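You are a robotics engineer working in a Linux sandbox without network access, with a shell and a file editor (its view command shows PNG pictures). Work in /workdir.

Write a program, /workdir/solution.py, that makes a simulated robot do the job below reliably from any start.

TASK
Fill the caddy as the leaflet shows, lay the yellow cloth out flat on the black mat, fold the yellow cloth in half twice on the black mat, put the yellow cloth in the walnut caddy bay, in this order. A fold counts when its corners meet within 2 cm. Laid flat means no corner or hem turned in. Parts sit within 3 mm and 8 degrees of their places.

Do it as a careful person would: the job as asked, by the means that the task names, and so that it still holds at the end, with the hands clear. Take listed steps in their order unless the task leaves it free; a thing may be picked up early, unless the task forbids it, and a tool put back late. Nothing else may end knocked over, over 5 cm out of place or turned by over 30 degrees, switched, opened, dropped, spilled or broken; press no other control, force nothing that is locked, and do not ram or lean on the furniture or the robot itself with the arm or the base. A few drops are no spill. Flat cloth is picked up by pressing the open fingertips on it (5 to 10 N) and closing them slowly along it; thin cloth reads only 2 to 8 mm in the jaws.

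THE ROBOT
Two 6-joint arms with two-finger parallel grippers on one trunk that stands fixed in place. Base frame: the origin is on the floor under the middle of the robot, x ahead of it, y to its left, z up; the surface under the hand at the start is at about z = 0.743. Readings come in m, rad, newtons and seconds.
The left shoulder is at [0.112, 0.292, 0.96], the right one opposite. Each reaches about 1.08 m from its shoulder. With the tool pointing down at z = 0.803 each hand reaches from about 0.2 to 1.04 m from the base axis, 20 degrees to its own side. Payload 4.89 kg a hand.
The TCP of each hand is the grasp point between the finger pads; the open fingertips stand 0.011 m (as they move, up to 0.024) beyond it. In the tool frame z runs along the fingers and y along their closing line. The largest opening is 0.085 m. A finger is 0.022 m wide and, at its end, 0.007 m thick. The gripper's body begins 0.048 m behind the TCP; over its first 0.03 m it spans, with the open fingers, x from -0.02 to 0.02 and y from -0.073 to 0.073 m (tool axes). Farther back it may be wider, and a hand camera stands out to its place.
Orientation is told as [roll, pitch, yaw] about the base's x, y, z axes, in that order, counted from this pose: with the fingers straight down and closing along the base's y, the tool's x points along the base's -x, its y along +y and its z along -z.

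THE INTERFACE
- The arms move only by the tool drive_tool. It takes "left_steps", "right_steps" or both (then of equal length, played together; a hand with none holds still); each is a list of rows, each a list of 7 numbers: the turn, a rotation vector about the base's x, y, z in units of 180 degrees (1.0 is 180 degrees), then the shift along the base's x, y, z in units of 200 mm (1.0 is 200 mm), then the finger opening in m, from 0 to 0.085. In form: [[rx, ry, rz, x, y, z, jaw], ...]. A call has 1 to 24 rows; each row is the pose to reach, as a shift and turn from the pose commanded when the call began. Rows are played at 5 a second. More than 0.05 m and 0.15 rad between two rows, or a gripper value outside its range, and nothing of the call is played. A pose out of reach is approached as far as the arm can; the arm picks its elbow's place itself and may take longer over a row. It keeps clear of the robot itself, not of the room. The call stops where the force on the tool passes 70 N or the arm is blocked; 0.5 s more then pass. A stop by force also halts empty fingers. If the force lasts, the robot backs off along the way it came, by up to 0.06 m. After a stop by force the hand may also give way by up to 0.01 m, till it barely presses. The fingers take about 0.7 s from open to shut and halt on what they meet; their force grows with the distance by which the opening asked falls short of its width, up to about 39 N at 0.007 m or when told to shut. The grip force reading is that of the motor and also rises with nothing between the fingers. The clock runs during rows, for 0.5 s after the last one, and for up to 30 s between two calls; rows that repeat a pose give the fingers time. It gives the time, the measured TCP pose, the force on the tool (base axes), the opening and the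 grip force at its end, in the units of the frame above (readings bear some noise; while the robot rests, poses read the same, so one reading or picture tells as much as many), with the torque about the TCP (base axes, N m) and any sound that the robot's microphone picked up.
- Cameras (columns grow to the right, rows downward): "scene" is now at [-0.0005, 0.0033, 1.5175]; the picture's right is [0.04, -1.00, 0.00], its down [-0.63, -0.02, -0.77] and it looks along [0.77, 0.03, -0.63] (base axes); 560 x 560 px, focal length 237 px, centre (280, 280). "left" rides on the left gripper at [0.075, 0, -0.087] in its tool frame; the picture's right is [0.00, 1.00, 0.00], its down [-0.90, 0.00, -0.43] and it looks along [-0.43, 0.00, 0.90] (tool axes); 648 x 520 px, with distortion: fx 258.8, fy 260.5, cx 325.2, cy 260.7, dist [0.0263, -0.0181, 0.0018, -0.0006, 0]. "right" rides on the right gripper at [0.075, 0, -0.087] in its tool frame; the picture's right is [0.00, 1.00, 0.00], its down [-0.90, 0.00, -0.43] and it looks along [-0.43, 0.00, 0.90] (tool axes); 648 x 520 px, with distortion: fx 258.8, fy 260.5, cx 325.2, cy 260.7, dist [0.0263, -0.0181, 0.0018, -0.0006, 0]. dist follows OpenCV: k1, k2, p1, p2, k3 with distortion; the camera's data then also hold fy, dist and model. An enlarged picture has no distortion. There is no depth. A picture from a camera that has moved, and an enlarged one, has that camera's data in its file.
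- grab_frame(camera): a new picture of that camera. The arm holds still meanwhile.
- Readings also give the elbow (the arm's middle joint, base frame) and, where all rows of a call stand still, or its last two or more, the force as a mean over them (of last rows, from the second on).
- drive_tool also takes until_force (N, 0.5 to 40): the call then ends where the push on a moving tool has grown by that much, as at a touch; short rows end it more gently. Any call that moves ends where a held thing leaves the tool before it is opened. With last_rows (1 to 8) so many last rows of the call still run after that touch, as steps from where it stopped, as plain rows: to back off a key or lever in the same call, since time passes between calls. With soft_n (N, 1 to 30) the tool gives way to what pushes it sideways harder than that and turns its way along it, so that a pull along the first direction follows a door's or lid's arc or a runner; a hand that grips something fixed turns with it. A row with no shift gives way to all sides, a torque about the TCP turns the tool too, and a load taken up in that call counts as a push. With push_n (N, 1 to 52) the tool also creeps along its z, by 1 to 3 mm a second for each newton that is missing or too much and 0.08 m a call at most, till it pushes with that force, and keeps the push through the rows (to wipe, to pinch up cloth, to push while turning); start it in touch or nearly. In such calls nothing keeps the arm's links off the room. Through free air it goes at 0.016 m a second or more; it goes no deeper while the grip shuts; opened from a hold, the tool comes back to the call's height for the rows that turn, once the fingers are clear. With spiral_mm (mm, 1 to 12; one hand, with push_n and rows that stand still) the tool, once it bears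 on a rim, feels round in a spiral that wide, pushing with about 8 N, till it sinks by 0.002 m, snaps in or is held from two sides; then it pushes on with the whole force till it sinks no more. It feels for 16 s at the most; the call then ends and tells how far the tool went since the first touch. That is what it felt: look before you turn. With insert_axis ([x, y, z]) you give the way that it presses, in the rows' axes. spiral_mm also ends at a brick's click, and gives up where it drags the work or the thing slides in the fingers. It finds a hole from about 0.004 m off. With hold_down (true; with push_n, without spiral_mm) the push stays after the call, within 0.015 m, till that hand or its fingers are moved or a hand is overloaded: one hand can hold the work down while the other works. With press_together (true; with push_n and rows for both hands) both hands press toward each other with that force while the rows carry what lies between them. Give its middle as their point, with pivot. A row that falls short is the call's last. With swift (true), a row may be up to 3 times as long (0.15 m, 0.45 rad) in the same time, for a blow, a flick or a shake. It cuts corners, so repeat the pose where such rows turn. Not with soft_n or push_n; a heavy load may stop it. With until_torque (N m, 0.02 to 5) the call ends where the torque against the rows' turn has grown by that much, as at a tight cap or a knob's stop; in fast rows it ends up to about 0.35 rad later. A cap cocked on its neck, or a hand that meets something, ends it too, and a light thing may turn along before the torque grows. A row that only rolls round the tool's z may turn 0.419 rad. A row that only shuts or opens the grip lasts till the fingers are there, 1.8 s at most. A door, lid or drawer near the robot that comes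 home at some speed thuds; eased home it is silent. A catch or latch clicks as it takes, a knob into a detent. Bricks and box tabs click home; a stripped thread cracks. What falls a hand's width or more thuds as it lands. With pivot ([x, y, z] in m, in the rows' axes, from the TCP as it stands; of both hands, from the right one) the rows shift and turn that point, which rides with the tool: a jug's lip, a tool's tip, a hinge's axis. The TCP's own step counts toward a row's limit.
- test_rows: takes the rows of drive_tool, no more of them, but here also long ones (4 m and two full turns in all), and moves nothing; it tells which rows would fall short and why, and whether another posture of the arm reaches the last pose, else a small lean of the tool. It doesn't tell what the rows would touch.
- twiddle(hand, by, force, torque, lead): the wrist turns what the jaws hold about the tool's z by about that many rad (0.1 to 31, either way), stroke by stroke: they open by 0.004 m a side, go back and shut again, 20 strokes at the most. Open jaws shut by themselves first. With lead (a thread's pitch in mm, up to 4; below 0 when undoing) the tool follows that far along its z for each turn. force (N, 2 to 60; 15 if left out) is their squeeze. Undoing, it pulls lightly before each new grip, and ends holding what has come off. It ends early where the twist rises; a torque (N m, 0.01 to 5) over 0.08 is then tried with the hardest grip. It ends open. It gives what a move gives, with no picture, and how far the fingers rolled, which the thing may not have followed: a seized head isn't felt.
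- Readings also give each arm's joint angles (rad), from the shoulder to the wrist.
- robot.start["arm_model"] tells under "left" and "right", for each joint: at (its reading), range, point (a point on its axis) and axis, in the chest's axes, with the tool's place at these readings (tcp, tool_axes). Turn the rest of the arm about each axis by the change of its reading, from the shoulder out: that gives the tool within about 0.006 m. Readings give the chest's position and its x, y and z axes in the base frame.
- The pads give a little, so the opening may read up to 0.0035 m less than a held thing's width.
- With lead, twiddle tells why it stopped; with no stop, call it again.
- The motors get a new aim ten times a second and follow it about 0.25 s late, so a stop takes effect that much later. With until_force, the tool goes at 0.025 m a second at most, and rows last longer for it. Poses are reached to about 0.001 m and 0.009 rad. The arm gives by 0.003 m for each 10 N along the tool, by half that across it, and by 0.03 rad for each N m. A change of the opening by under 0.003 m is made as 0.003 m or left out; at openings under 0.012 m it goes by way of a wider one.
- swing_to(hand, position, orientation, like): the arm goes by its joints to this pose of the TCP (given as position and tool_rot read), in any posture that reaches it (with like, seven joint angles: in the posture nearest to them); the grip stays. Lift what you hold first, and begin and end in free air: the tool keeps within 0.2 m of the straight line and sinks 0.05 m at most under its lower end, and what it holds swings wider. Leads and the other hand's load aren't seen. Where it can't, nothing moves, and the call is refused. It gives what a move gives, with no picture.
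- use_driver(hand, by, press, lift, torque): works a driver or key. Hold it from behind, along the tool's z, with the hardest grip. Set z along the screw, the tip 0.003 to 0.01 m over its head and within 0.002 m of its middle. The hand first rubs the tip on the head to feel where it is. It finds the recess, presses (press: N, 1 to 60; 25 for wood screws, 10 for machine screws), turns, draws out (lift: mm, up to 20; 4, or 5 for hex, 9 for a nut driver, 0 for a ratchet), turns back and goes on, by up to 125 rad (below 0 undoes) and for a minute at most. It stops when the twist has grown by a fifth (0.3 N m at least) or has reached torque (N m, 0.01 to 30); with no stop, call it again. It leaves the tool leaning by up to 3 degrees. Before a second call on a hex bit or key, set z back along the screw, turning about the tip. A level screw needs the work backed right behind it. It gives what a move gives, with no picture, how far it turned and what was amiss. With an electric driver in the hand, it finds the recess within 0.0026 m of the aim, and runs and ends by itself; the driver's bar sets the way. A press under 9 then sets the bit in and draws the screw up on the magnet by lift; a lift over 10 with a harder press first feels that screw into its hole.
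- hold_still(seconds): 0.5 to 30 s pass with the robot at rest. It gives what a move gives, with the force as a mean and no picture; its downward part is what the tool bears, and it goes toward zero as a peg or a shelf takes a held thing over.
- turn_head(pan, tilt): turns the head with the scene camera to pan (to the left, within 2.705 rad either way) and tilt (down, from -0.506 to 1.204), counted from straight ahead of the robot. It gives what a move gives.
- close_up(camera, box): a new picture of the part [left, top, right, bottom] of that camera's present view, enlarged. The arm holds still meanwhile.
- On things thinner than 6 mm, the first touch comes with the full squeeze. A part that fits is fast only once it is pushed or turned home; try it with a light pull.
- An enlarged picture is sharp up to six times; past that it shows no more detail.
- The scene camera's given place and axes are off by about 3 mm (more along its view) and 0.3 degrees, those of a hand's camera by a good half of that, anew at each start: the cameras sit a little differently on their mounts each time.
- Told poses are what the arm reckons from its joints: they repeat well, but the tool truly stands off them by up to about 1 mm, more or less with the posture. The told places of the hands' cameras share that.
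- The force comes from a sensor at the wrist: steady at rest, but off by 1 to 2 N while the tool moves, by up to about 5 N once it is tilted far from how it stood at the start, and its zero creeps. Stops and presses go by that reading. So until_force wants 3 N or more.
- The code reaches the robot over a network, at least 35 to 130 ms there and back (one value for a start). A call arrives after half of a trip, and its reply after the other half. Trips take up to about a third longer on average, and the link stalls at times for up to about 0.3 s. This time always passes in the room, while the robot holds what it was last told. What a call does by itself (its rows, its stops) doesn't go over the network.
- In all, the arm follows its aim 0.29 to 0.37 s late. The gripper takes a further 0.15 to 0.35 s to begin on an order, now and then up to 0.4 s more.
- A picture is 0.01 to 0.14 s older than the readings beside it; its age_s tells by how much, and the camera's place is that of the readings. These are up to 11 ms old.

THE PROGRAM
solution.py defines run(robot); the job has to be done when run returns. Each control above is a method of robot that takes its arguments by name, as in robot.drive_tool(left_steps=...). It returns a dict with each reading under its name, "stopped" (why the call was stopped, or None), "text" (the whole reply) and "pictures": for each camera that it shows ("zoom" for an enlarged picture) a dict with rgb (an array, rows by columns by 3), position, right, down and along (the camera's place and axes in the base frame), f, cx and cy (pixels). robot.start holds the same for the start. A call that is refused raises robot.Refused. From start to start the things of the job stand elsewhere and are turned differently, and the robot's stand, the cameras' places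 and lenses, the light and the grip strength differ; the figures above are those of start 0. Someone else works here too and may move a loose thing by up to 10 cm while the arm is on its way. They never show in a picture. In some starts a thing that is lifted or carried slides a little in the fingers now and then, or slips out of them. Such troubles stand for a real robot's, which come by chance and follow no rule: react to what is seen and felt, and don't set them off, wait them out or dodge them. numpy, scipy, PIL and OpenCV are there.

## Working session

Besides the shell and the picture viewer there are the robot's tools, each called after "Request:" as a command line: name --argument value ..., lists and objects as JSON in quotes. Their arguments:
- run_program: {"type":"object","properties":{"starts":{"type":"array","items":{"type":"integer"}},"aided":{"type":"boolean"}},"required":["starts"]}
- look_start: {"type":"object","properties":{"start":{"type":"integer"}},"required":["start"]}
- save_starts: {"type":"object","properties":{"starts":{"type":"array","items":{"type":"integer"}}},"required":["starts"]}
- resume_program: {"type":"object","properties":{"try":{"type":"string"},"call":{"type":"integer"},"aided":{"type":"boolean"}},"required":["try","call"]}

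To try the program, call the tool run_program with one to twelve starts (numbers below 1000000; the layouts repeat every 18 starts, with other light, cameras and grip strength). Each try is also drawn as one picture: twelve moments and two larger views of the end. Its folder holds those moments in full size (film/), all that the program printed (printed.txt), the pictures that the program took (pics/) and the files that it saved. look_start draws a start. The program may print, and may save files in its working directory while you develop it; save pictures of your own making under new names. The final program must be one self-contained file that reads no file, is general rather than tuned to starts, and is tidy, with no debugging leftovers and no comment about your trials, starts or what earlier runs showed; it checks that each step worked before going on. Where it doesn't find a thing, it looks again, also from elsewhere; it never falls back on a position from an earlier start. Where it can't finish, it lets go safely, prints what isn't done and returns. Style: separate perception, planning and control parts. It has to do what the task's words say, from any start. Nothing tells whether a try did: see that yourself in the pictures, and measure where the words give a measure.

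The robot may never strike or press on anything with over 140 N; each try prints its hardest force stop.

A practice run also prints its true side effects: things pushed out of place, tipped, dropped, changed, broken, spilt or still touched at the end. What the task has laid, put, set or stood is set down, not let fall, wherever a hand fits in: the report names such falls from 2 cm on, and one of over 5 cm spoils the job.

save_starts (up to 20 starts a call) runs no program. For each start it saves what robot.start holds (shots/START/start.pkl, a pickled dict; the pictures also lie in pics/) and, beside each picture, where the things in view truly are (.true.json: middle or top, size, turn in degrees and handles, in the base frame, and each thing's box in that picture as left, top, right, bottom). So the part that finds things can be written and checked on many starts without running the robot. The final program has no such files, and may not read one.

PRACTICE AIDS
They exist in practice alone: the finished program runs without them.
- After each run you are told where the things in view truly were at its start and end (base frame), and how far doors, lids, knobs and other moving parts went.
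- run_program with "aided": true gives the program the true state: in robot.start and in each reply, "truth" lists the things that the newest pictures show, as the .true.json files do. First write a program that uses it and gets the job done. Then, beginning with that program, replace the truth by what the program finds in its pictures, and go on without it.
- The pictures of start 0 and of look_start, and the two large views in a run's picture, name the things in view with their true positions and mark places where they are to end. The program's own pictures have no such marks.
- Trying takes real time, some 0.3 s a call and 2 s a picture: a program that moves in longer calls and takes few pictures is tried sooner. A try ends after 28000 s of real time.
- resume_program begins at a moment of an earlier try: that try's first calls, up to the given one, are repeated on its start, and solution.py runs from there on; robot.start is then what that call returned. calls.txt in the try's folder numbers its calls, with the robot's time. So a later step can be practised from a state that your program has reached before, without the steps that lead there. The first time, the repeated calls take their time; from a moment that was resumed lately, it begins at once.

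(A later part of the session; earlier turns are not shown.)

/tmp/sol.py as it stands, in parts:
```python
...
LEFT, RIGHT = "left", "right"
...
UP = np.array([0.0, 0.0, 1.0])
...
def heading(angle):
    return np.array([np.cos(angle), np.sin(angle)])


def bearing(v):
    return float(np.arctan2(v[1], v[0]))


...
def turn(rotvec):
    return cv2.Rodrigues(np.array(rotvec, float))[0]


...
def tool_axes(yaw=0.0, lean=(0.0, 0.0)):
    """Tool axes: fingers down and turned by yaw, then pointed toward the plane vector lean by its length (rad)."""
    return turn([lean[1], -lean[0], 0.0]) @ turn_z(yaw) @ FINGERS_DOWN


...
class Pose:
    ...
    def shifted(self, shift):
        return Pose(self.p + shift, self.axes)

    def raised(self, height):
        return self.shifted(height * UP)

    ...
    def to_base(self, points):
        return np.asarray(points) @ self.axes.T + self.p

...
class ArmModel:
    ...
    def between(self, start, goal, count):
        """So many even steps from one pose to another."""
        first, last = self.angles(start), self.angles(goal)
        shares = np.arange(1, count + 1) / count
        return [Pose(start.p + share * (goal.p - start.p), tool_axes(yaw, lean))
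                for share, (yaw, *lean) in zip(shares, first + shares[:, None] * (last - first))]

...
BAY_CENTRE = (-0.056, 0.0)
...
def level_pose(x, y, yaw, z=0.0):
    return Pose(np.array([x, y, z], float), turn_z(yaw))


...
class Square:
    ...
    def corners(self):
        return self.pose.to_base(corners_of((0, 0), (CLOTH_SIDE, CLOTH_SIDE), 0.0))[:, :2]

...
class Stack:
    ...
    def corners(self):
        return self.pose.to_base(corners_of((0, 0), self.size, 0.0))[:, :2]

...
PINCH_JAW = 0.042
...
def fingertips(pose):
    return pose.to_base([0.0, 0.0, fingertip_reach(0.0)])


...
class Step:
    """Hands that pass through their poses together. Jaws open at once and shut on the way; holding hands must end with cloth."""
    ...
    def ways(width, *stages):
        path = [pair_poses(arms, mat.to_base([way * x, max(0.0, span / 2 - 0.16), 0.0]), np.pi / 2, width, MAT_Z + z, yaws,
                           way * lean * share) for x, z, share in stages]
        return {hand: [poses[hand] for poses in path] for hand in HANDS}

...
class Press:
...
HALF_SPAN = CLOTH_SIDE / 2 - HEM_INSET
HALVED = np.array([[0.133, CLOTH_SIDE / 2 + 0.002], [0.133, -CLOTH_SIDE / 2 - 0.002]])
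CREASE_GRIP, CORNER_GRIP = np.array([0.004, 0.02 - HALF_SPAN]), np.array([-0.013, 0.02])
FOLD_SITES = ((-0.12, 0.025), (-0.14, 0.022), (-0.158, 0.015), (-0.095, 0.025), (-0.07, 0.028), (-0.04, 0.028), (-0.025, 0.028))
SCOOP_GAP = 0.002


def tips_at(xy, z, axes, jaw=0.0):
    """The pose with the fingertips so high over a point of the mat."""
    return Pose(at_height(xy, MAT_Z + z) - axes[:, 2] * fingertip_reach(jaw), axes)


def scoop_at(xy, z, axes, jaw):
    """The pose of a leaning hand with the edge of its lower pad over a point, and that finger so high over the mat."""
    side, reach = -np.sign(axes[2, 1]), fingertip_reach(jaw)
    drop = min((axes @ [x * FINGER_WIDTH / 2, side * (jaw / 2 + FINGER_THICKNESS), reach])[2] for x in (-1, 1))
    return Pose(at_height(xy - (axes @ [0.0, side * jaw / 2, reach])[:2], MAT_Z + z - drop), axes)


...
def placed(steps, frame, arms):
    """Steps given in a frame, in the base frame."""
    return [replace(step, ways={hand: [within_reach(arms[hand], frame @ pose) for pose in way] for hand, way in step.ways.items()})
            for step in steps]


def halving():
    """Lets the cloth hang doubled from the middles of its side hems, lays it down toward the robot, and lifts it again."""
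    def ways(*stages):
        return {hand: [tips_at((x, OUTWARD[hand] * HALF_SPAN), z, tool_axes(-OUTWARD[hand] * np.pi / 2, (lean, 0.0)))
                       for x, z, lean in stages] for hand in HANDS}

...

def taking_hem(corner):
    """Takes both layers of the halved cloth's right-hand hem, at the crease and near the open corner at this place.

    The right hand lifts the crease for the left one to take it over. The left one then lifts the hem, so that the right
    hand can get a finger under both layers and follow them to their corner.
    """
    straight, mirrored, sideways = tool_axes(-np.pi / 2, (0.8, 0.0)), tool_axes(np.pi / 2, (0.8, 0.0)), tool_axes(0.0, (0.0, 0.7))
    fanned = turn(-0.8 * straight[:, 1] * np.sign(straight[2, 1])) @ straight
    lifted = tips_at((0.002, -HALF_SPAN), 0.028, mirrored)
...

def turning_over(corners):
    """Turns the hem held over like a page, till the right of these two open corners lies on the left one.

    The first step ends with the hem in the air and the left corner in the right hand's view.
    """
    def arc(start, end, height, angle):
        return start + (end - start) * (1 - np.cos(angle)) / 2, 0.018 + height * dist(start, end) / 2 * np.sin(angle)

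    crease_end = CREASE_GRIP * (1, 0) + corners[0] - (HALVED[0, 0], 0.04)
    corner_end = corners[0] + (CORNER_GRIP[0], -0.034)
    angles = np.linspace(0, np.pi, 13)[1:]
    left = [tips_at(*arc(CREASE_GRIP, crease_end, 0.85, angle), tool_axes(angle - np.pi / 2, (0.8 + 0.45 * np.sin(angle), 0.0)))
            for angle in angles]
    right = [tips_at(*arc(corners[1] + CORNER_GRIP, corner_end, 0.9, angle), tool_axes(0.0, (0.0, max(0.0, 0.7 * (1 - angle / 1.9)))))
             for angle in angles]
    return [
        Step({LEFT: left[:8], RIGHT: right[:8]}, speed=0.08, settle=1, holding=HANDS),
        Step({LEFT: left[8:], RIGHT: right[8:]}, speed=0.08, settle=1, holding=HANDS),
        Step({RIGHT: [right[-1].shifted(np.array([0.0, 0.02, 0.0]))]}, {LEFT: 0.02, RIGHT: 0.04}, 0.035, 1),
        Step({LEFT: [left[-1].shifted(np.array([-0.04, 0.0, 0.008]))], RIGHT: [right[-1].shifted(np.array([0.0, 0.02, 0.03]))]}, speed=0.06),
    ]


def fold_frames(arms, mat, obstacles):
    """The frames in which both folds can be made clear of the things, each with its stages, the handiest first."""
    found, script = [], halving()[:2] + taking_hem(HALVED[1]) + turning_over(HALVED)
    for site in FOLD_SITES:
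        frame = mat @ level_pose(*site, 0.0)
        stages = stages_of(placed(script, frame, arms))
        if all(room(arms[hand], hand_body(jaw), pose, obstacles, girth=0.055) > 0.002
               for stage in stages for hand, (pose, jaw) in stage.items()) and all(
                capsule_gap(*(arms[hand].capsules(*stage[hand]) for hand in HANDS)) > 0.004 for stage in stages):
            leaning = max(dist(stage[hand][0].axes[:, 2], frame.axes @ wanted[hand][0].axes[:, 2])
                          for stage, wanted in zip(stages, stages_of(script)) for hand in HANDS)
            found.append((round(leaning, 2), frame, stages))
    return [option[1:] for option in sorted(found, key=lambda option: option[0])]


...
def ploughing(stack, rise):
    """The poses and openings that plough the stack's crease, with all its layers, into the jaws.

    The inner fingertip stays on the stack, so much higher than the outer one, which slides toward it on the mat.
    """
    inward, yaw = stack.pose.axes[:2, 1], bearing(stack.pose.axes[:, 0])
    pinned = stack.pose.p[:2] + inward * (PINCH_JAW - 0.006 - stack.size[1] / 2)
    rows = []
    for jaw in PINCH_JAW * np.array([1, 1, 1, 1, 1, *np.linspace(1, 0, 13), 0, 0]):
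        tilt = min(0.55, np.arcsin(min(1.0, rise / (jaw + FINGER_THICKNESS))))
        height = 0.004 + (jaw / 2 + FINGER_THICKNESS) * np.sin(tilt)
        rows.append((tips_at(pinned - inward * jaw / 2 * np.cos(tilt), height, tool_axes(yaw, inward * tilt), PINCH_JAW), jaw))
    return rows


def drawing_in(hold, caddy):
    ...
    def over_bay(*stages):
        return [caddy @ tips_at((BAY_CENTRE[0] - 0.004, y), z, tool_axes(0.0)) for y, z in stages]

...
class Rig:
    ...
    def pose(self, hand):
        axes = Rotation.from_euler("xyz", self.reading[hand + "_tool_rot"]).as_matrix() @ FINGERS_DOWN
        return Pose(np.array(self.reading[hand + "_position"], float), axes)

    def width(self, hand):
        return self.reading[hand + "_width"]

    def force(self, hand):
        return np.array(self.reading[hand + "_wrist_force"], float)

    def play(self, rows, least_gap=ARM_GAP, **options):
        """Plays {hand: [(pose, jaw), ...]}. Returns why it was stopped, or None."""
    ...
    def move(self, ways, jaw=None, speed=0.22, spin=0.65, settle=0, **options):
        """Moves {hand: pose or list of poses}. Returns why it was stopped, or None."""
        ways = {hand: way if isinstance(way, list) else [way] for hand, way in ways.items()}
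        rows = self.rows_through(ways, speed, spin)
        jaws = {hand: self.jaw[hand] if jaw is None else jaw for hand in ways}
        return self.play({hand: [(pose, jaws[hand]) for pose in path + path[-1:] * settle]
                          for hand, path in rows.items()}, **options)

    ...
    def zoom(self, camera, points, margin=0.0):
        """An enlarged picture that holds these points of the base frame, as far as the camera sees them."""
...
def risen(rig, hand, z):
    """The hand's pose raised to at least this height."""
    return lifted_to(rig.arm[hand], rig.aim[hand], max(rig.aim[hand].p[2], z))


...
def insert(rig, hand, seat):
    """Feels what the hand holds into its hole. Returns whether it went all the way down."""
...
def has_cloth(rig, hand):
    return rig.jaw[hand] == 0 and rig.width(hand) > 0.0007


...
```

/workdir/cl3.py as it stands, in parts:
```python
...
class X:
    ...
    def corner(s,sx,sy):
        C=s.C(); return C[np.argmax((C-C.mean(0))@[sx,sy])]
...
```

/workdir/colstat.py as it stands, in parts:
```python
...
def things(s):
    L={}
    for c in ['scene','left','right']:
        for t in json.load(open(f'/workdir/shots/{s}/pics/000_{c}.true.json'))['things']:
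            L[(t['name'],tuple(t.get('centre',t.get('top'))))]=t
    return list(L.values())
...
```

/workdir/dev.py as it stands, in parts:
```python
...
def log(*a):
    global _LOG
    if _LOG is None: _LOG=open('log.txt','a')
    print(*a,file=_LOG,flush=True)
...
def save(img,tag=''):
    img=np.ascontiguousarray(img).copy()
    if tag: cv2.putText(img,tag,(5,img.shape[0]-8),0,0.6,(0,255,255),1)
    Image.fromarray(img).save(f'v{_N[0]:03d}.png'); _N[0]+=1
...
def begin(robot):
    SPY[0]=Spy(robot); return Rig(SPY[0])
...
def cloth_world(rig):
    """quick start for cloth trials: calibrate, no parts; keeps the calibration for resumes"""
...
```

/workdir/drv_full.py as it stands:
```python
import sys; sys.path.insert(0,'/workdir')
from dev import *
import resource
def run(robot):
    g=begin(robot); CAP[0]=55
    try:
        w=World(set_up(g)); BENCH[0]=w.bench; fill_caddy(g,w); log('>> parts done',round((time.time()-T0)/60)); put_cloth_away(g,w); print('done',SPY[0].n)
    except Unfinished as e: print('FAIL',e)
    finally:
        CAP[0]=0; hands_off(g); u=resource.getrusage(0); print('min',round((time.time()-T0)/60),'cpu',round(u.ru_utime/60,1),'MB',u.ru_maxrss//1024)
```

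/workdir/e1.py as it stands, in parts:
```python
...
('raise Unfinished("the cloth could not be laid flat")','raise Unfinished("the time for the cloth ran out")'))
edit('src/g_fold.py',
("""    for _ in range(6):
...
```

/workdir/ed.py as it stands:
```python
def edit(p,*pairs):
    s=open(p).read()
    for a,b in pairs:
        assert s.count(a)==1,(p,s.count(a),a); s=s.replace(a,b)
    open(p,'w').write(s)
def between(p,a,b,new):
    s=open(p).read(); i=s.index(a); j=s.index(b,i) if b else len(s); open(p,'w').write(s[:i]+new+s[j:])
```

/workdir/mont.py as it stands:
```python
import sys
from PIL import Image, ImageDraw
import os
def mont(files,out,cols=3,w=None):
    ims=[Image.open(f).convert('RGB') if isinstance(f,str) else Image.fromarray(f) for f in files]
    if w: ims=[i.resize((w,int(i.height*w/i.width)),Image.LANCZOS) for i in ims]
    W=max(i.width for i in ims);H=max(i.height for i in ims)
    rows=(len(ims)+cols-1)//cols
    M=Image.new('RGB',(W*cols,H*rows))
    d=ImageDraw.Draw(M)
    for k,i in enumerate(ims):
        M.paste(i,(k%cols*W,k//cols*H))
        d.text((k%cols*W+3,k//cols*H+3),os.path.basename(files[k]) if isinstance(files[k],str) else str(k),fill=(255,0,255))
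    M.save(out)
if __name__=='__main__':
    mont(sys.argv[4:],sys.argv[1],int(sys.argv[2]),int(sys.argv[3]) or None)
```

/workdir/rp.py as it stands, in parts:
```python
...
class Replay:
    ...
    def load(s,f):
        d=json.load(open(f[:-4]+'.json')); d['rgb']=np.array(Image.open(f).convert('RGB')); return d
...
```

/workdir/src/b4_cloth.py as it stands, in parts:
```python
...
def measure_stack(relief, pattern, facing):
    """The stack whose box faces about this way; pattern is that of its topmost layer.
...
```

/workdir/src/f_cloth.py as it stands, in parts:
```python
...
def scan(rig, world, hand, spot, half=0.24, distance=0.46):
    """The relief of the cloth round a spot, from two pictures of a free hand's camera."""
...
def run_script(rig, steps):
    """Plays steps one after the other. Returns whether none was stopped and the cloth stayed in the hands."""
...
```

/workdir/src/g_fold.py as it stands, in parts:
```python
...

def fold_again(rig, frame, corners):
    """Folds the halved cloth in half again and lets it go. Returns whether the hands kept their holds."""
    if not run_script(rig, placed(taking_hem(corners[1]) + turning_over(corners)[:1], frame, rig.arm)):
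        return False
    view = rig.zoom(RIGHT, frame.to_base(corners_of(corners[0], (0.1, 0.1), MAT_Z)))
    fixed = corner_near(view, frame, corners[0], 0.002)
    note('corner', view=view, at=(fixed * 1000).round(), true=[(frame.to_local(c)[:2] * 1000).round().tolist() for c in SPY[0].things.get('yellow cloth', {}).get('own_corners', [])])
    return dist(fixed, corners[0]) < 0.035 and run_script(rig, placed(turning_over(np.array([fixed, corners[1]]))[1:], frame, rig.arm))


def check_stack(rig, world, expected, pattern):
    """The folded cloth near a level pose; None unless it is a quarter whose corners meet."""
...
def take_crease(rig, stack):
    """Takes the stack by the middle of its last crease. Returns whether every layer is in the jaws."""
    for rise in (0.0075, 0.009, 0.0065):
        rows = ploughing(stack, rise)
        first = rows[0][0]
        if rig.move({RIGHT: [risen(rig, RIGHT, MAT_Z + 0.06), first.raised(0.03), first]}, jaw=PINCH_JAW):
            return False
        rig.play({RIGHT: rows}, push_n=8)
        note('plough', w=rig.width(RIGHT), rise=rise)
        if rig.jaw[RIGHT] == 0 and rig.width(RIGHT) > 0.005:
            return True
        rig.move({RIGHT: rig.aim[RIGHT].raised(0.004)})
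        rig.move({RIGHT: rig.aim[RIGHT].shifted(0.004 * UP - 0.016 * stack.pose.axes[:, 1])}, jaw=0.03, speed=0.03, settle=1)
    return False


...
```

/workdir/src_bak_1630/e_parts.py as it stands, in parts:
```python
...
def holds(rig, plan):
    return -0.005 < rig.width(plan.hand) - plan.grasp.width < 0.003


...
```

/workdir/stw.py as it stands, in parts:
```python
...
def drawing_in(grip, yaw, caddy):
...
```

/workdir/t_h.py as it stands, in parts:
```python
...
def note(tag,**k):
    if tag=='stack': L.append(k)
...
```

Request:
resume_program --try "074_start0" --call 195 --aided true

```text
start 0: the program crashed; ended at 453 s after 12 calls; force stops 0; side effects: ck cloth is still touched; picture: runs/087_start0/film.png
truly, at the start (base frame, m): table oil bottle middle [0.774, 0.377, 0.784], turned -178.0 degrees; wood soap bottle middle [0.806, 0.225, 0.78], turned -103.0 degrees; touch up pen middle [0.813, 0.435, 0.792], turned -90.0 degrees; cork block middle [0.894, 0.285, 0.763], turned 140.0 degrees; wax tin middle [0.736, 0.256, 0.758], turned 47.0 degrees; wax applicator middle [0.879, 0.463, 0.765], turned 92.0 degrees; filler stick middle [0.839, 0.501, 0.766], turned -176.0 degrees; filler stick middle [0.669, 0.337, 0.766], turned -126.0 degrees; filler stick middle [0.958, 0.379, 0.766], turned -73.0 degrees; yellow cloth middle [0.576, 0.372, 0.762], its own corners [[0.529, 0.411, 0.741], [0.563, 0.317, 0.741], [0.535, 0.358, 0.789], [0.609, 0.491, 0.741]], 20% lying open; black mat top [0.662, 0.015, 0.743], turned -90.0 degrees; walnut caddy bay top [0.601, -0.305, 0.746], turned -90.0 degrees; pen holder middle [0.747, 0.435, 0.752], turned -90.0 degrees; walnut caddy middle [0.657, -0.305, 0.757], turned -90.0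 degrees
truly, at the end (base frame, m): table oil bottle middle [0.774, 0.377, 0.784], turned -178.0 degrees; wood soap bottle middle [0.806, 0.225, 0.78], turned -103.0 degrees; touch up pen middle [0.813, 0.435, 0.792], turned -90.0 degrees; cork block middle [0.894, 0.285, 0.763], turned 140.0 degrees; wax tin middle [0.736, 0.256, 0.758], turned 47.0 degrees; wax applicator middle [0.879, 0.463, 0.765], turned 92.0 degrees; filler stick middle [0.839, 0.501, 0.766], turned -176.0 degrees; filler stick middle [0.669, 0.337, 0.766], turned -126.0 degrees; yellow cloth middle [0.609, 0.119, 0.748], its own corners [[0.682, 0.179, 0.749], [0.678, 0.188, 0.75], [0.676, 0.185, 0.747], [0.679, 0.183, 0.744]], 22% lying open; black mat top [0.662, 0.015, 0.743], turned -90.0 degrees; walnut caddy bay top [0.601, -0.305, 0.746], turned -90.0 degrees; walnut caddy middle [0.657, -0.305, 0.757], turned -90.0 degrees; leaflet middle [1.008, -0.028, 0.873], turned -91.0 degrees; pen holder middle [0.747, 0.435, 0.752], turned -90.0 degrees
Traceback (most recent call last):
  File "solution.py", line 8, in run
    short_drag(g,w)
    ~~~~~~~~~~^^^^^
  File "/workdir/stw.py", line 133, in short_drag
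    s=drawing_in(g.aim[RIGHT],w.bench.caddy)[0]; way=s.ways[RIGHT]
      ~~~~~~~~~~^^^^^^^^^^^^^^^^^^^^^^^^^^^^
TypeError: drawing_in() missing 1 required positional argument: 'caddy'
```

```bash
cd /workdir; for r in 085 086 087; do echo == $r; grep '>> T\|>> plough' runs/${r}_start0/log.txt | cut -c1-110; done; python3 mont.py /tmp/m.png 4 380 runs/08[567]_start0/v*.png
```

```text
== 085
>> T start   sp  7/ 9 3,-4,2 -1,2,3 -3,0,1 1,2,-5 z 6 w 85.1
>> plough 0.042 0.0075 0.55 0.006 0.0 w 0.0042 38.8 [-0.9 -4.6  6.6]
>> T plough  sp  8/ 8 3,-4,2 -1,4,2 -3,2,0 1,-2,-4 z 5 w 4.2
== 086
>> T start   sp  7/ 9 3,-4,2 -1,2,3 -3,0,1 1,2,-5 z 6 w 85.1
>> plough 0.06 0.0065 0.5 0.006 0.02 w 0.0042 38.7 [ 1.8 -4.7  5.4]
>> T plough  sp 13/13 4,-7,1 -1,6,2 -3,4,-1 1,-3,-4 z 4 w 4.2
== 087
>> T start   sp  7/ 9 3,-4,2 -1,2,3 -3,0,1 1,2,-5 z 6 w 85.1
>> plough 0.05 0.011 0.6 0.006 0.02 w 0.0042 38.8 [ 3.4 -4.9  7.3]
>> T plough  sp  9/ 9 3,-5,1 -1,4,2 -3,1,-1 0,-1,-4 z 4 w 4.2
```

View /tmp/m.png

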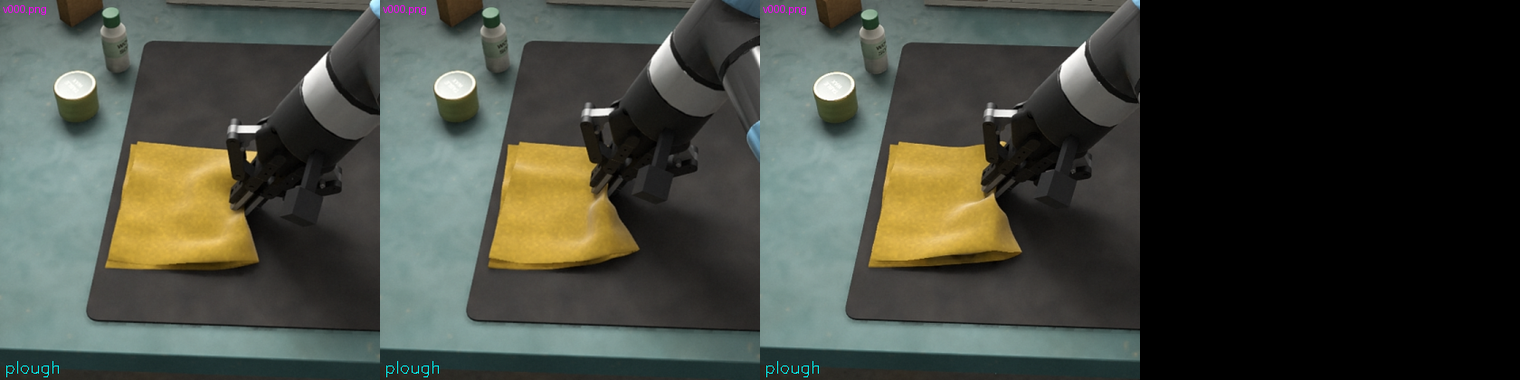

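```bash
cd /workdir && cat > stw2.py <<'EOF'
from dev import *
def trace(g,w,tag,pic=True):
    v=g.zoom('scene',np.array(SPY[0].things['yellow cloth']['own_corners'])+(-0.06,-0.07,0),margin=42)
    C=np.array(SPY[0].things['yellow cloth']['own_corners']); 
    log('>> T %-7s sp %2d/%2d'%(tag,spatial.distance.pdist(C[:,:2]).max()*1000,spatial.distance.pdist(C).max()*1000),' '.join('%d,%d,%d'%tuple(np.round((x-C.mean(0))*1000)) for x in C),'z %d w %.1f'%((C[:,2].mean()-MAT_Z)*1000,g.width(RIGHT)*1000))
    if pic: save(cv2.resize(v.rgb,(420,420),interpolation=cv2.INTER_AREA),tag)
def plough3(g,stack,jaw,rise,maxtilt,gap,dx=0.0,force=8,shut=5):
    inward,yaw=stack.pose.axes[:2,1],bearing(stack.pose.axes[:,0])
    pinned=stack.pose.p[:2]+inward*(jaw-gap-stack.size[1]/2)+dx*heading(yaw); rows=[]
    for j in jaw*np.array([1,1,1,1,1,*np.linspace(1,0,int(jaw/0.0042)+1)]+[0]*shut):
        tilt=min(maxtilt,np.arcsin(min(1.0,rise/(j+FINGER_THICKNESS))))
        rows.append((tips_at(pinned-inward*j/2*np.cos(tilt),0.004+(j/2+FINGER_THICKNESS)*np.sin(tilt),tool_axes(yaw,inward*tilt),jaw),j))
    first=rows[0][0]
    g.move({RIGHT:[risen(g,RIGHT,MAT_Z+0.06),first.raised(0.03),first]},jaw=jaw)
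    g.play({RIGHT:rows},push_n=force)
    log('>> plough',jaw,rise,maxtilt,gap,dx,'w',g.width(RIGHT),g.reading['right_grasp_force'],g.force(RIGHT))
    trace(g,None,'plough',False)
def side_view(g,tag):
    v=g.zoom(RIGHT,fingertips(g.pose(RIGHT))+0.035*np.array([[0,1,0.6],[0,-1,-0.6]])); save(cv2.resize(v.rgb,(420,340),interpolation=cv2.INTER_AREA),tag)
def start_stack(robot):
    g=begin(robot); w=cloth_world(g); n=int(os.path.basename(os.getcwd())[:3])
    stack,pat=pickle.load(open('/workdir/pics/stack0.pkl','rb'))
    r=scan(g,w,RIGHT,stack.pose.p[:2],half=0.15,distance=0.36); stack=measure_stack(r,pat,0)
    return g,w,stack,pat,n
def carry_in(g,w,steps,pat):
    side_view(g,'shut')
    for i,s in enumerate(steps):
        run_script(g,[s]); trace(g,w,'s%d'%i,i==0)
        if i==1: side_view(g,'down')
    check_stack(g,w,w.bench.caddy@level_pose(*BAY_CENTRE,0.0),pat)
EOF
cat > solution.py <<'EOF'
import sys; sys.path.insert(0,'/workdir')
from stw2 import *
def run(robot):
    g,w,stack,pat,n=start_stack(robot)
    plough3(g,stack,*[(0.042,0.0075,0.55,0.006,0.0),(0.05,0.011,0.6,0.006,0.02)][n%2])
    carry_in(g,w,drawing_in(g.aim[RIGHT],w.bench.caddy),pat)
EOF
python3 -c "
import sys; sys.path.insert(0,'.')
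import stw2, inspect; print(inspect.signature(stw2.drawing_in))"
```

```text
(hold, caddy)
```

Request:
resume_program --try "074_start0" --call 195 --aided true

```text
start 0: the program ran to its end; ended at 472 s after 25 calls; force stops 0; side effects: none; picture: runs/088_start0/film.png
truly, at the start (base frame, m): table oil bottle middle [0.774, 0.377, 0.784], turned -178.0 degrees; wood soap bottle middle [0.806, 0.225, 0.78], turned -103.0 degrees; touch up pen middle [0.813, 0.435, 0.792], turned -90.0 degrees; cork block middle [0.894, 0.285, 0.763], turned 140.0 degrees; wax tin middle [0.736, 0.256, 0.758], turned 47.0 degrees; wax applicator middle [0.879, 0.463, 0.765], turned 92.0 degrees; filler stick middle [0.839, 0.501, 0.766], turned -176.0 degrees; filler stick middle [0.669, 0.337, 0.766], turned -126.0 degrees; filler stick middle [0.958, 0.379, 0.766], turned -73.0 degrees; yellow cloth middle [0.576, 0.372, 0.762], its own corners [[0.529, 0.411, 0.741], [0.563, 0.317, 0.741], [0.535, 0.358, 0.789], [0.609, 0.491, 0.741]], 20% lying open; black mat top [0.662, 0.015, 0.743], turned -90.0 degrees; walnut caddy bay top [0.601, -0.305, 0.746], turned -90.0 degrees; pen holder middle [0.747, 0.435, 0.752], turned -90.0 degrees; walnut caddy middle [0.657, -0.305, 0.757], turned -90.0 degrees
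truly, at the end (base frame, m): table oil bottle middle [0.774, 0.377, 0.784], turned -178.0 degrees; wood soap bottle middle [0.806, 0.225, 0.78], turned -103.0 degrees; touch up pen middle [0.813, 0.435, 0.792], turned -90.0 degrees; cork block middle [0.894, 0.285, 0.763], turned 140.0 degrees; wax tin middle [0.736, 0.256, 0.758], turned 47.0 degrees; wax applicator middle [0.879, 0.463, 0.765], turned 92.0 degrees; filler stick middle [0.839, 0.501, 0.766], turned -176.0 degrees; filler stick middle [0.669, 0.337, 0.766], turned -126.0 degrees; yellow cloth middle [0.604, -0.312, 0.749], its own corners [[0.686, -0.261, 0.752], [0.682, -0.253, 0.753], [0.679, -0.252, 0.751], [0.681, -0.246, 0.747]], 26% lying open; black mat top [0.662, 0.015, 0.743], turned -90.0 degrees; walnut caddy bay top [0.601, -0.305, 0.746], turned -90.0 degrees; walnut caddy middle [0.657, -0.305, 0.757], turned -90.0 degrees; pen holder middle [0.747, 0.435, 0.752], turned -90.0 degrees
```

Request:
resume_program --try "074_start0" --call 195 --aided true

```text
start 0: the program ran to its end; ended at 472 s after 25 calls; force stops 0; side effects: none; picture: runs/089_start0/film.png
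truly, at the start (base frame, m): table oil bottle middle [0.774, 0.377, 0.784], turned -178.0 degrees; wood soap bottle middle [0.806, 0.225, 0.78], turned -103.0 degrees; touch up pen middle [0.813, 0.435, 0.792], turned -90.0 degrees; cork block middle [0.894, 0.285, 0.763], turned 140.0 degrees; wax tin middle [0.736, 0.256, 0.758], turned 47.0 degrees; wax applicator middle [0.879, 0.463, 0.765], turned 92.0 degrees; filler stick middle [0.839, 0.501, 0.766], turned -176.0 degrees; filler stick middle [0.669, 0.337, 0.766], turned -126.0 degrees; filler stick middle [0.958, 0.379, 0.766], turned -73.0 degrees; yellow cloth middle [0.576, 0.372, 0.762], its own corners [[0.529, 0.411, 0.741], [0.563, 0.317, 0.741], [0.535, 0.358, 0.789], [0.609, 0.491, 0.741]], 20% lying open; black mat top [0.662, 0.015, 0.743], turned -90.0 degrees; walnut caddy bay top [0.601, -0.305, 0.746], turned -90.0 degrees; pen holder middle [0.747, 0.435, 0.752], turned -90.0 degrees; walnut caddy middle [0.657, -0.305, 0.757], turned -90.0 degrees
truly, at the end (base frame, m): table oil bottle middle [0.774, 0.377, 0.784], turned -178.0 degrees; wood soap bottle middle [0.806, 0.225, 0.78], turned -103.0 degrees; touch up pen middle [0.813, 0.435, 0.792], turned -90.0 degrees; cork block middle [0.894, 0.285, 0.763], turned 140.0 degrees; wax tin middle [0.736, 0.256, 0.758], turned 47.0 degrees; wax applicator middle [0.879, 0.463, 0.765], turned 92.0 degrees; filler stick middle [0.839, 0.501, 0.766], turned -176.0 degrees; filler stick middle [0.669, 0.337, 0.766], turned -126.0 degrees; yellow cloth middle [0.58, -0.318, 0.75], its own corners [[0.65, -0.251, 0.752], [0.649, -0.25, 0.752], [0.647, -0.25, 0.75], [0.65, -0.247, 0.747]], 24% lying open; black mat top [0.662, 0.015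, 0.743], turned -90.0 degrees; walnut caddy bay top [0.601, -0.305, 0.746], turned -90.0 degrees; walnut caddy middle [0.657, -0.305, 0.757], turned -90.0 degrees; pen holder middle [0.747, 0.435, 0.752], turned -90.0 degrees
```

```bash
cd /workdir; for r in 088 089; do echo == $r; grep '>> T\|>> plough\|folded' runs/${r}_start0/log.txt | cut -c1-150; done; python3 mont.py /tmp/m.png 4 380 runs/08[89]_start0/v*.png
```

```text
== 088
>> plough 0.042 0.0075 0.55 0.006 0.0 w 0.0068 20.0 [-1.5 -4.1  5.5]
>> T plough  sp 13/14 4,-9,1 -1,2,2 -3,2,0 0,4,-4 z 4 w 6.8
>> T s0      sp 16/17 4,-9,2 0,1,3 -3,2,1 1,7,-4 z 5 w 6.1
>> T s1      sp 18/19 5,-10,1 0,1,2 -3,2,0 -1,8,-4 z 7 w 6.1
>> T s2      sp 15/16 4,-8,1 0,0,2 -3,1,0 -1,7,-4 z 7 w 31.9
>> T s3      sp 15/16 4,-8,1 0,0,2 -3,1,0 -1,7,-4 z 7 w 31.9
>> 0 folded 0.25 [] {'stack': (array([152., 150.]), np.float64(0.96), 0.017)} spread 16: 23,-275,9 19,-267,10 16,-266,8 18,-260,4 @ 21
== 089
>> plough 0.05 0.011 0.6 0.006 0.02 w 0.0042 38.8 [ 3.  -4.2  6.8]
>> T plough  sp  5/ 6 2,-2,2 -1,2,1 -3,0,-1 0,0,-4 z 4 w 4.2
>> T s0      sp  7/ 8 2,-4,2 -1,1,2 -3,-1,0 0,3,-2 z 3 w 3.4
>> T s1      sp  4/ 6 1,-2,2 0,-1,1 -3,0,0 1,2,-3 z 7 w 4.2
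>> T s2      sp  4/ 6 1,-2,2 0,-1,2 -2,-1,0 1,3,-3 z 7 w 31.9
>> T s3      sp  4/ 6 1,-2,2 0,-1,2 -2,-1,0 1,3,-3 z 7 w 31.9
>> 0 folded 0.23 [] {'stack': (array([148., 146.]), np.float64(0.93), 0.006)} spread 4: -13,-265,9 -14,-264,9 -16,-264,7 -13,-261,4 @ 21
```

View /tmp/m.png

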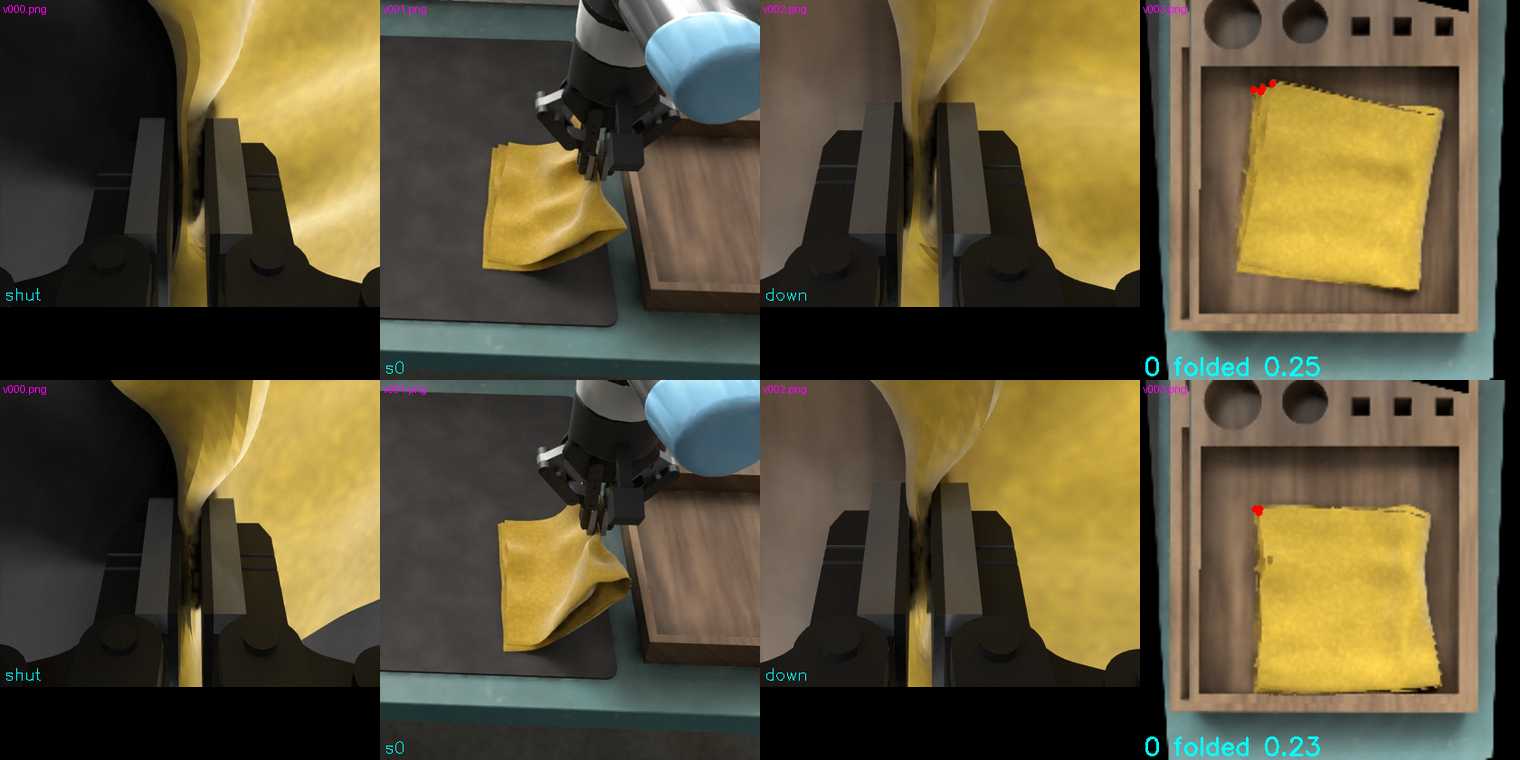

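```bash
cd /workdir && cat > e2.py <<'EOF'
from ed import *
edit('src/b9zz_plan_fold.py',
("SCOOP_GAP = 0.002\n","SCOOP_GAP = 0.002\nPLOUGH_JAW, PLOUGH_ASIDE = 0.05, 0.02\n"),
("""    pinned = stack.pose.p[:2] + inward * (PINCH_JAW - 0.006 - stack.size[1] / 2)
""","""    pinned = stack.pose.to_base([PLOUGH_ASIDE, PLOUGH_JAW - 0.006 - stack.size[1] / 2, 0.0])[:2]
"""),
("""    for jaw in PINCH_JAW * np.array([1, 1, 1, 1, 1, *np.linspace(1, 0, 13), 0, 0]):
        tilt = min(0.55,""","""    for jaw in np.pad(np.linspace(PLOUGH_JAW, 0, 12), 5, mode="edge"):
        tilt = min(0.6,"""),
("tool_axes(yaw, inward * tilt), PINCH_JAW), jaw))","tool_axes(yaw, inward * tilt), PLOUGH_JAW), jaw))"),
("(BAY_CENTRE[0] - 0.004, y)","(BAY_CENTRE[0] + PLOUGH_ASIDE - 0.003, y)"))
edit('src/g_fold.py',
("for rise in (0.0075, 0.009, 0.0065):","for rise in (0.011, 0.013, 0.011):"),
("first]}, jaw=PINCH_JAW):","first]}, jaw=PLOUGH_JAW):"),
("""        note('plough', w=rig.width(RIGHT), rise=rise)
        if rig.jaw[RIGHT] == 0 and rig.width(RIGHT) > 0.005:
            return True
        rig.move({RIGHT: rig.aim[RIGHT].raised(0.004)})
""","""        rig.move({RIGHT: rig.aim[RIGHT].raised(0.002)}, settle=1)
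        note('plough', w=rig.width(RIGHT), rise=rise)
        if rig.jaw[RIGHT] == 0 and rig.width(RIGHT) > 0.0036:
            return True
"""),
("rig.aim[RIGHT].shifted(0.004 * UP - 0.016 * stack.pose.axes[:, 1])","rig.aim[RIGHT].shifted(0.007 * UP - 0.022 * stack.pose.axes[:, 1])"))
EOF
python3 e2.py; python3 build.py /tmp/sol.py; tail -qn1 runs/080_*/printed.txt; free -m; grep -n "BAY_" src/b1_kit.py
```

```text
unused in explain image
unused import numpy
dups [] lines 3141 longest 141 over 130: 21
min 56 cpu 1.8 MB 538
min 57 cpu 1.7 MB 539
min 55 cpu 1.4 MB 326
min 34 cpu 7.1 MB 590
min 56 cpu 1.4 MB 326
min 56 cpu 1.4 MB 330
min 56 cpu 1.6 MB 537
min 56 cpu 2.2 MB 554
min 55 cpu 1.5 MB 327
min 55 cpu 1.3 MB 329
               total        used        free      shared  buff/cache   available
Mem:            3984         383        3486          13         377        3601
Swap:              0           0           0
13:BAY_Z = 0.746
14:BAY_CENTRE = (-0.056, 0.0)
15:BAY_SIZE = (0.196, 0.204)
```

```bash
cd /workdir && for s in 181 183 184 188 189 190 192 193 197; do echo -n "$s: "; awk '/>> halved/{f=1} f&&/drive_tool/{print}' runs/080_start$s/log.txt | head -17 | python3 -c "
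import sys,re
o=[]
for l in sys.stdin:
    d=dict(re.findall(r'\| (left|right) n=.*?w=([0-9.]+)',l)); o.append('/'.join('%.1f'%(float(d[h])*1000) if h in d else '-' for h in ('left','right')))
print(' '.join(o[8:]))"; done
```

```text
181: 2.1/- 2.1/40.0 -/40.0 2.1/40.0 -/2.3 2.1/2.3 2.1/2.3 2.1/2.3 20.0/40.5
183: 1.9/- 1.9/40.0 -/40.0 1.9/40.0 -/1.9 1.9/1.9 1.9/1.9 1.9/1.9 20.0/40.0
184: 1.7/- 1.7/40.0 -/40.0 1.7/40.0 -/2.0 2.0/2.0 2.0/2.0 2.0/2.0 19.9/40.0
188: 2.0/- 2.0/40.0 -/40.0 2.0/40.0 -/1.5 2.0/1.5 2.0/1.5 2.0/1.5 20.0/39.6
189: 
190: 1.9/- 1.9/40.0 -/40.0 1.9/40.0 -/2.4 1.9/2.4 1.9/2.4 1.9/2.4 20.0/40.3
192: 2.0/- 2.0/40.0 -/40.0 2.0/40.0 -/2.5 2.0/2.5 2.0/2.5 2.0/2.5 19.9/40.3
193: 
197: 2.0/- 2.0/40.0 -/40.0 2.0/40.0 -/2.0 1.6/2.0 1.6/2.0 2.0/2.0 20.0/40.0
```

```bash
cd /workdir && cat > e3.py <<'EOF'
from ed import *
between('src/b9zz_plan_fold.py','def taking_hem(corner):','def turning_over(corners):','''def handing_over(corner):
    """The right hand lifts the end of the halved cloth's crease for the left one to take it over."""
    mirrored = tool_axes(np.pi / 2, (0.8, 0.0))
    fanned = turn(-0.8 * FORWARD_SCOOP[:, 1] * np.sign(FORWARD_SCOOP[2, 1])) @ FORWARD_SCOOP
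    lifted = tips_at((0.002, -HALF_SPAN), 0.028, mirrored)
    backed = lifted.shifted(-0.045 * mirrored[:, 2])
    waiting = scoop_at(np.array([SCOOP_ENTRY, corner[1] - 0.07]), 0.06, SIDE_SCOOP, 0.04)
    return [
        Step({}, {LEFT: 0.02}, settle=3),
        Step({LEFT: [tips_at((-0.04, HALF_SPAN), 0.024, FORWARD_SCOOP)], RIGHT: [lifted]}, holding=(RIGHT,)),
        Step({LEFT: [scoop_at(CREASE_GRIP + (-0.049, 0.036), 0.004, fanned, 0.03)]}, {LEFT: 0.03}, 0.15, 1),
        Step({LEFT: [scoop_at(CREASE_GRIP + (0.0, 0.016), SCOOP_GAP, fanned, 0.03)]}, speed=0.06, settle=1),
        Step({}, {RIGHT: 0.02}, settle=3),
        Step({RIGHT: [backed]}),
        Step({RIGHT: [backed.shifted(np.array([0.0, -0.06, 0.05])), waiting]}, {RIGHT: 0.04}, 0.22),
        Step({LEFT: [scoop_at(CREASE_GRIP, SCOOP_GAP, FORWARD_SCOOP, 0.03)]}, speed=0.06, settle=1),
        Step({LEFT: [tips_at(CREASE_GRIP, 0.012, FORWARD_SCOOP)]}, {LEFT: 0.0}, settle=2, holding=(LEFT,)),
    ]


def following_hem(corner, lift):
    """The left hand lifts the hem so high, and the right one gets a finger under both layers and follows them to this corner."""
    raised = tips_at(CREASE_GRIP + (0.011, 0.0), lift, FORWARD_SCOOP)
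    entry, grip = np.array([SCOOP_ENTRY, corner[1]]), corner + CORNER_GRIP
    return [
        Step({LEFT: [raised], RIGHT: [scoop_at(entry - (0.0, 0.025), 0.03, SIDE_SCOOP, 0.04)]}, speed=0.08, settle=1, holding=(LEFT,)),
        Step({RIGHT: [scoop_at(entry - (0.0, 0.008), SCOOP_GAP + 0.001, SIDE_SCOOP, 0.04),
                      scoop_at(entry + (0.0, 0.022), SCOOP_GAP, SIDE_SCOOP, 0.04)]}, speed=0.05, settle=1),
        Step({LEFT: [raised, tips_at(CREASE_GRIP, 0.02, FORWARD_SCOOP)],
              RIGHT: [scoop_at(grip - (back, 0.0), SCOOP_GAP, SIDE_SCOOP, 0.04) for back in (0.03, 0.0)]}, speed=0.05, settle=1),
        Step({RIGHT: [tips_at(grip, 0.012, SIDE_SCOOP)]}, {RIGHT: 0.0}, settle=3, holding=(LEFT,)),
    ]


def leaving_corner(corner):
    """The right hand lets this corner go and draws its finger out from under it."""
    return [Step({RIGHT: [scoop_at(corner + CORNER_GRIP, SCOOP_GAP, SIDE_SCOOP, 0.04)]}, {RIGHT: 0.04}, 0.03, 2),
            Step({RIGHT: [scoop_at(corner + (CORNER_GRIP[0], y), z, SIDE_SCOOP, 0.04) for y, z in ((-0.02, 0.004), (-0.03, 0.03))]},
                 speed=0.06)]


''')
edit('src/b9zz_plan_fold.py',
("SCOOP_GAP = 0.002\n","SCOOP_GAP, SCOOP_ENTRY, HEM_LIFTS = 0.002, 0.054, (0.05, 0.058)\nFORWARD_SCOOP, SIDE_SCOOP = tool_axes(-np.pi / 2, (0.8, 0.0)), tool_axes(0.0, (0.0, 0.7))\n"),
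("    found, script = [], halving()[:2] + taking_hem(HALVED[1]) + turning_over(HALVED)\n",
 "    script = halving()[:2] + handing_over(HALVED[1]) + following_hem(HALVED[1], HEM_LIFTS[0]) + turning_over(HALVED)\n    found = []\n"))
edit('src/g_fold.py',
('''def fold_again(rig, frame, corners):
    """Folds the halved cloth in half again and lets it go. Returns whether the hands kept their holds."""
    if not run_script(rig, placed(taking_hem(corners[1]) + turning_over(corners)[:1], frame, rig.arm)):
        return False
''','''def take_hem(rig, frame, corner):
    """Takes both layers of the halved cloth's right-hand hem, at the crease and at this corner. Returns whether it holds them."""
    for opening, lift in zip((handing_over(corner), leaving_corner(corner)), HEM_LIFTS):
        if not run_script(rig, placed(opening + following_hem(corner, lift), frame, rig.arm)):
            return False
        note('hem', w=rig.width(RIGHT))
        if rig.width(RIGHT) > 0.0016:
            break
    return has_cloth(rig, RIGHT)


def fold_again(rig, frame, corners):
    """Folds the halved cloth in half again and lets it go. Returns whether the hands kept their holds."""
    if not (take_hem(rig, frame, corners[1]) and run_script(rig, placed(turning_over(corners)[:1], frame, rig.arm))):
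        return False
'''))
EOF
python3 e3.py; python3 build.py /tmp/sol.py; cat > t_cmp.py <<'EOF'
import glob, numpy as np
def load(d):
    ns={'__name__':'__main__'}
    for f in sorted(glob.glob(d+'/*.py')): exec(compile(open(f).read(),f,'exec'),ns)
    return ns
a,b=load('src_bak_0045'),load('src')
c=a['HALVED'][1]; A=a['taking_hem'](c); B=b['handing_over'](c)+b['following_hem'](c,0.05)
print(len(A),len(B),max(np.abs(p.p-q.p).max()+np.abs(p.axes-q.axes).max() for s,t in zip(A,B) for h in s.ways for p,q in zip(s.ways[h],t.ways[h])), [s.jaws==t.jaws and s.speed==t.speed for s,t in zip(A,B)].count(False))
print(len(b['leaving_corner'](c)))
st=b['Stack'](b['level_pose'](0.6,0.1,0.02),np.array([.15,.15]),1,0.005); r=b['ploughing'](st,0.011); print(len(r),[round(j,3) for p,j in r], r[0][0].p, r[-1][0].p)
EOF
python3 t_cmp.py; sed -i 's/CAP\[0\]=55/CAP[0]=92/' drv_full.py; cp drv_full.py solution.py
```

```text
unused in explain image
unused import numpy
dups [] lines 3162 longest 141 over 130: 22
13 13 0.0 0
2
22 [np.float64(0.05), np.float64(0.05), np.float64(0.05), np.float64(0.05), np.float64(0.05), np.float64(0.05), np.float64(0.045), np.float64(0.041), np.float64(0.036), np.float64(0.032), np.float64(0.027), np.float64(0.023), np.float64(0.018), np.float64(0.014), np.float64(0.009), np.float64(0.005), np.float64(0.0), np.float64(0.0), np.float64(0.0), np.float64(0.0), np.float64(0.0), np.float64(0.0)] [0.62118657 0.04087935 0.77352569] [0.62085016 0.05769777 0.76807005]
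```

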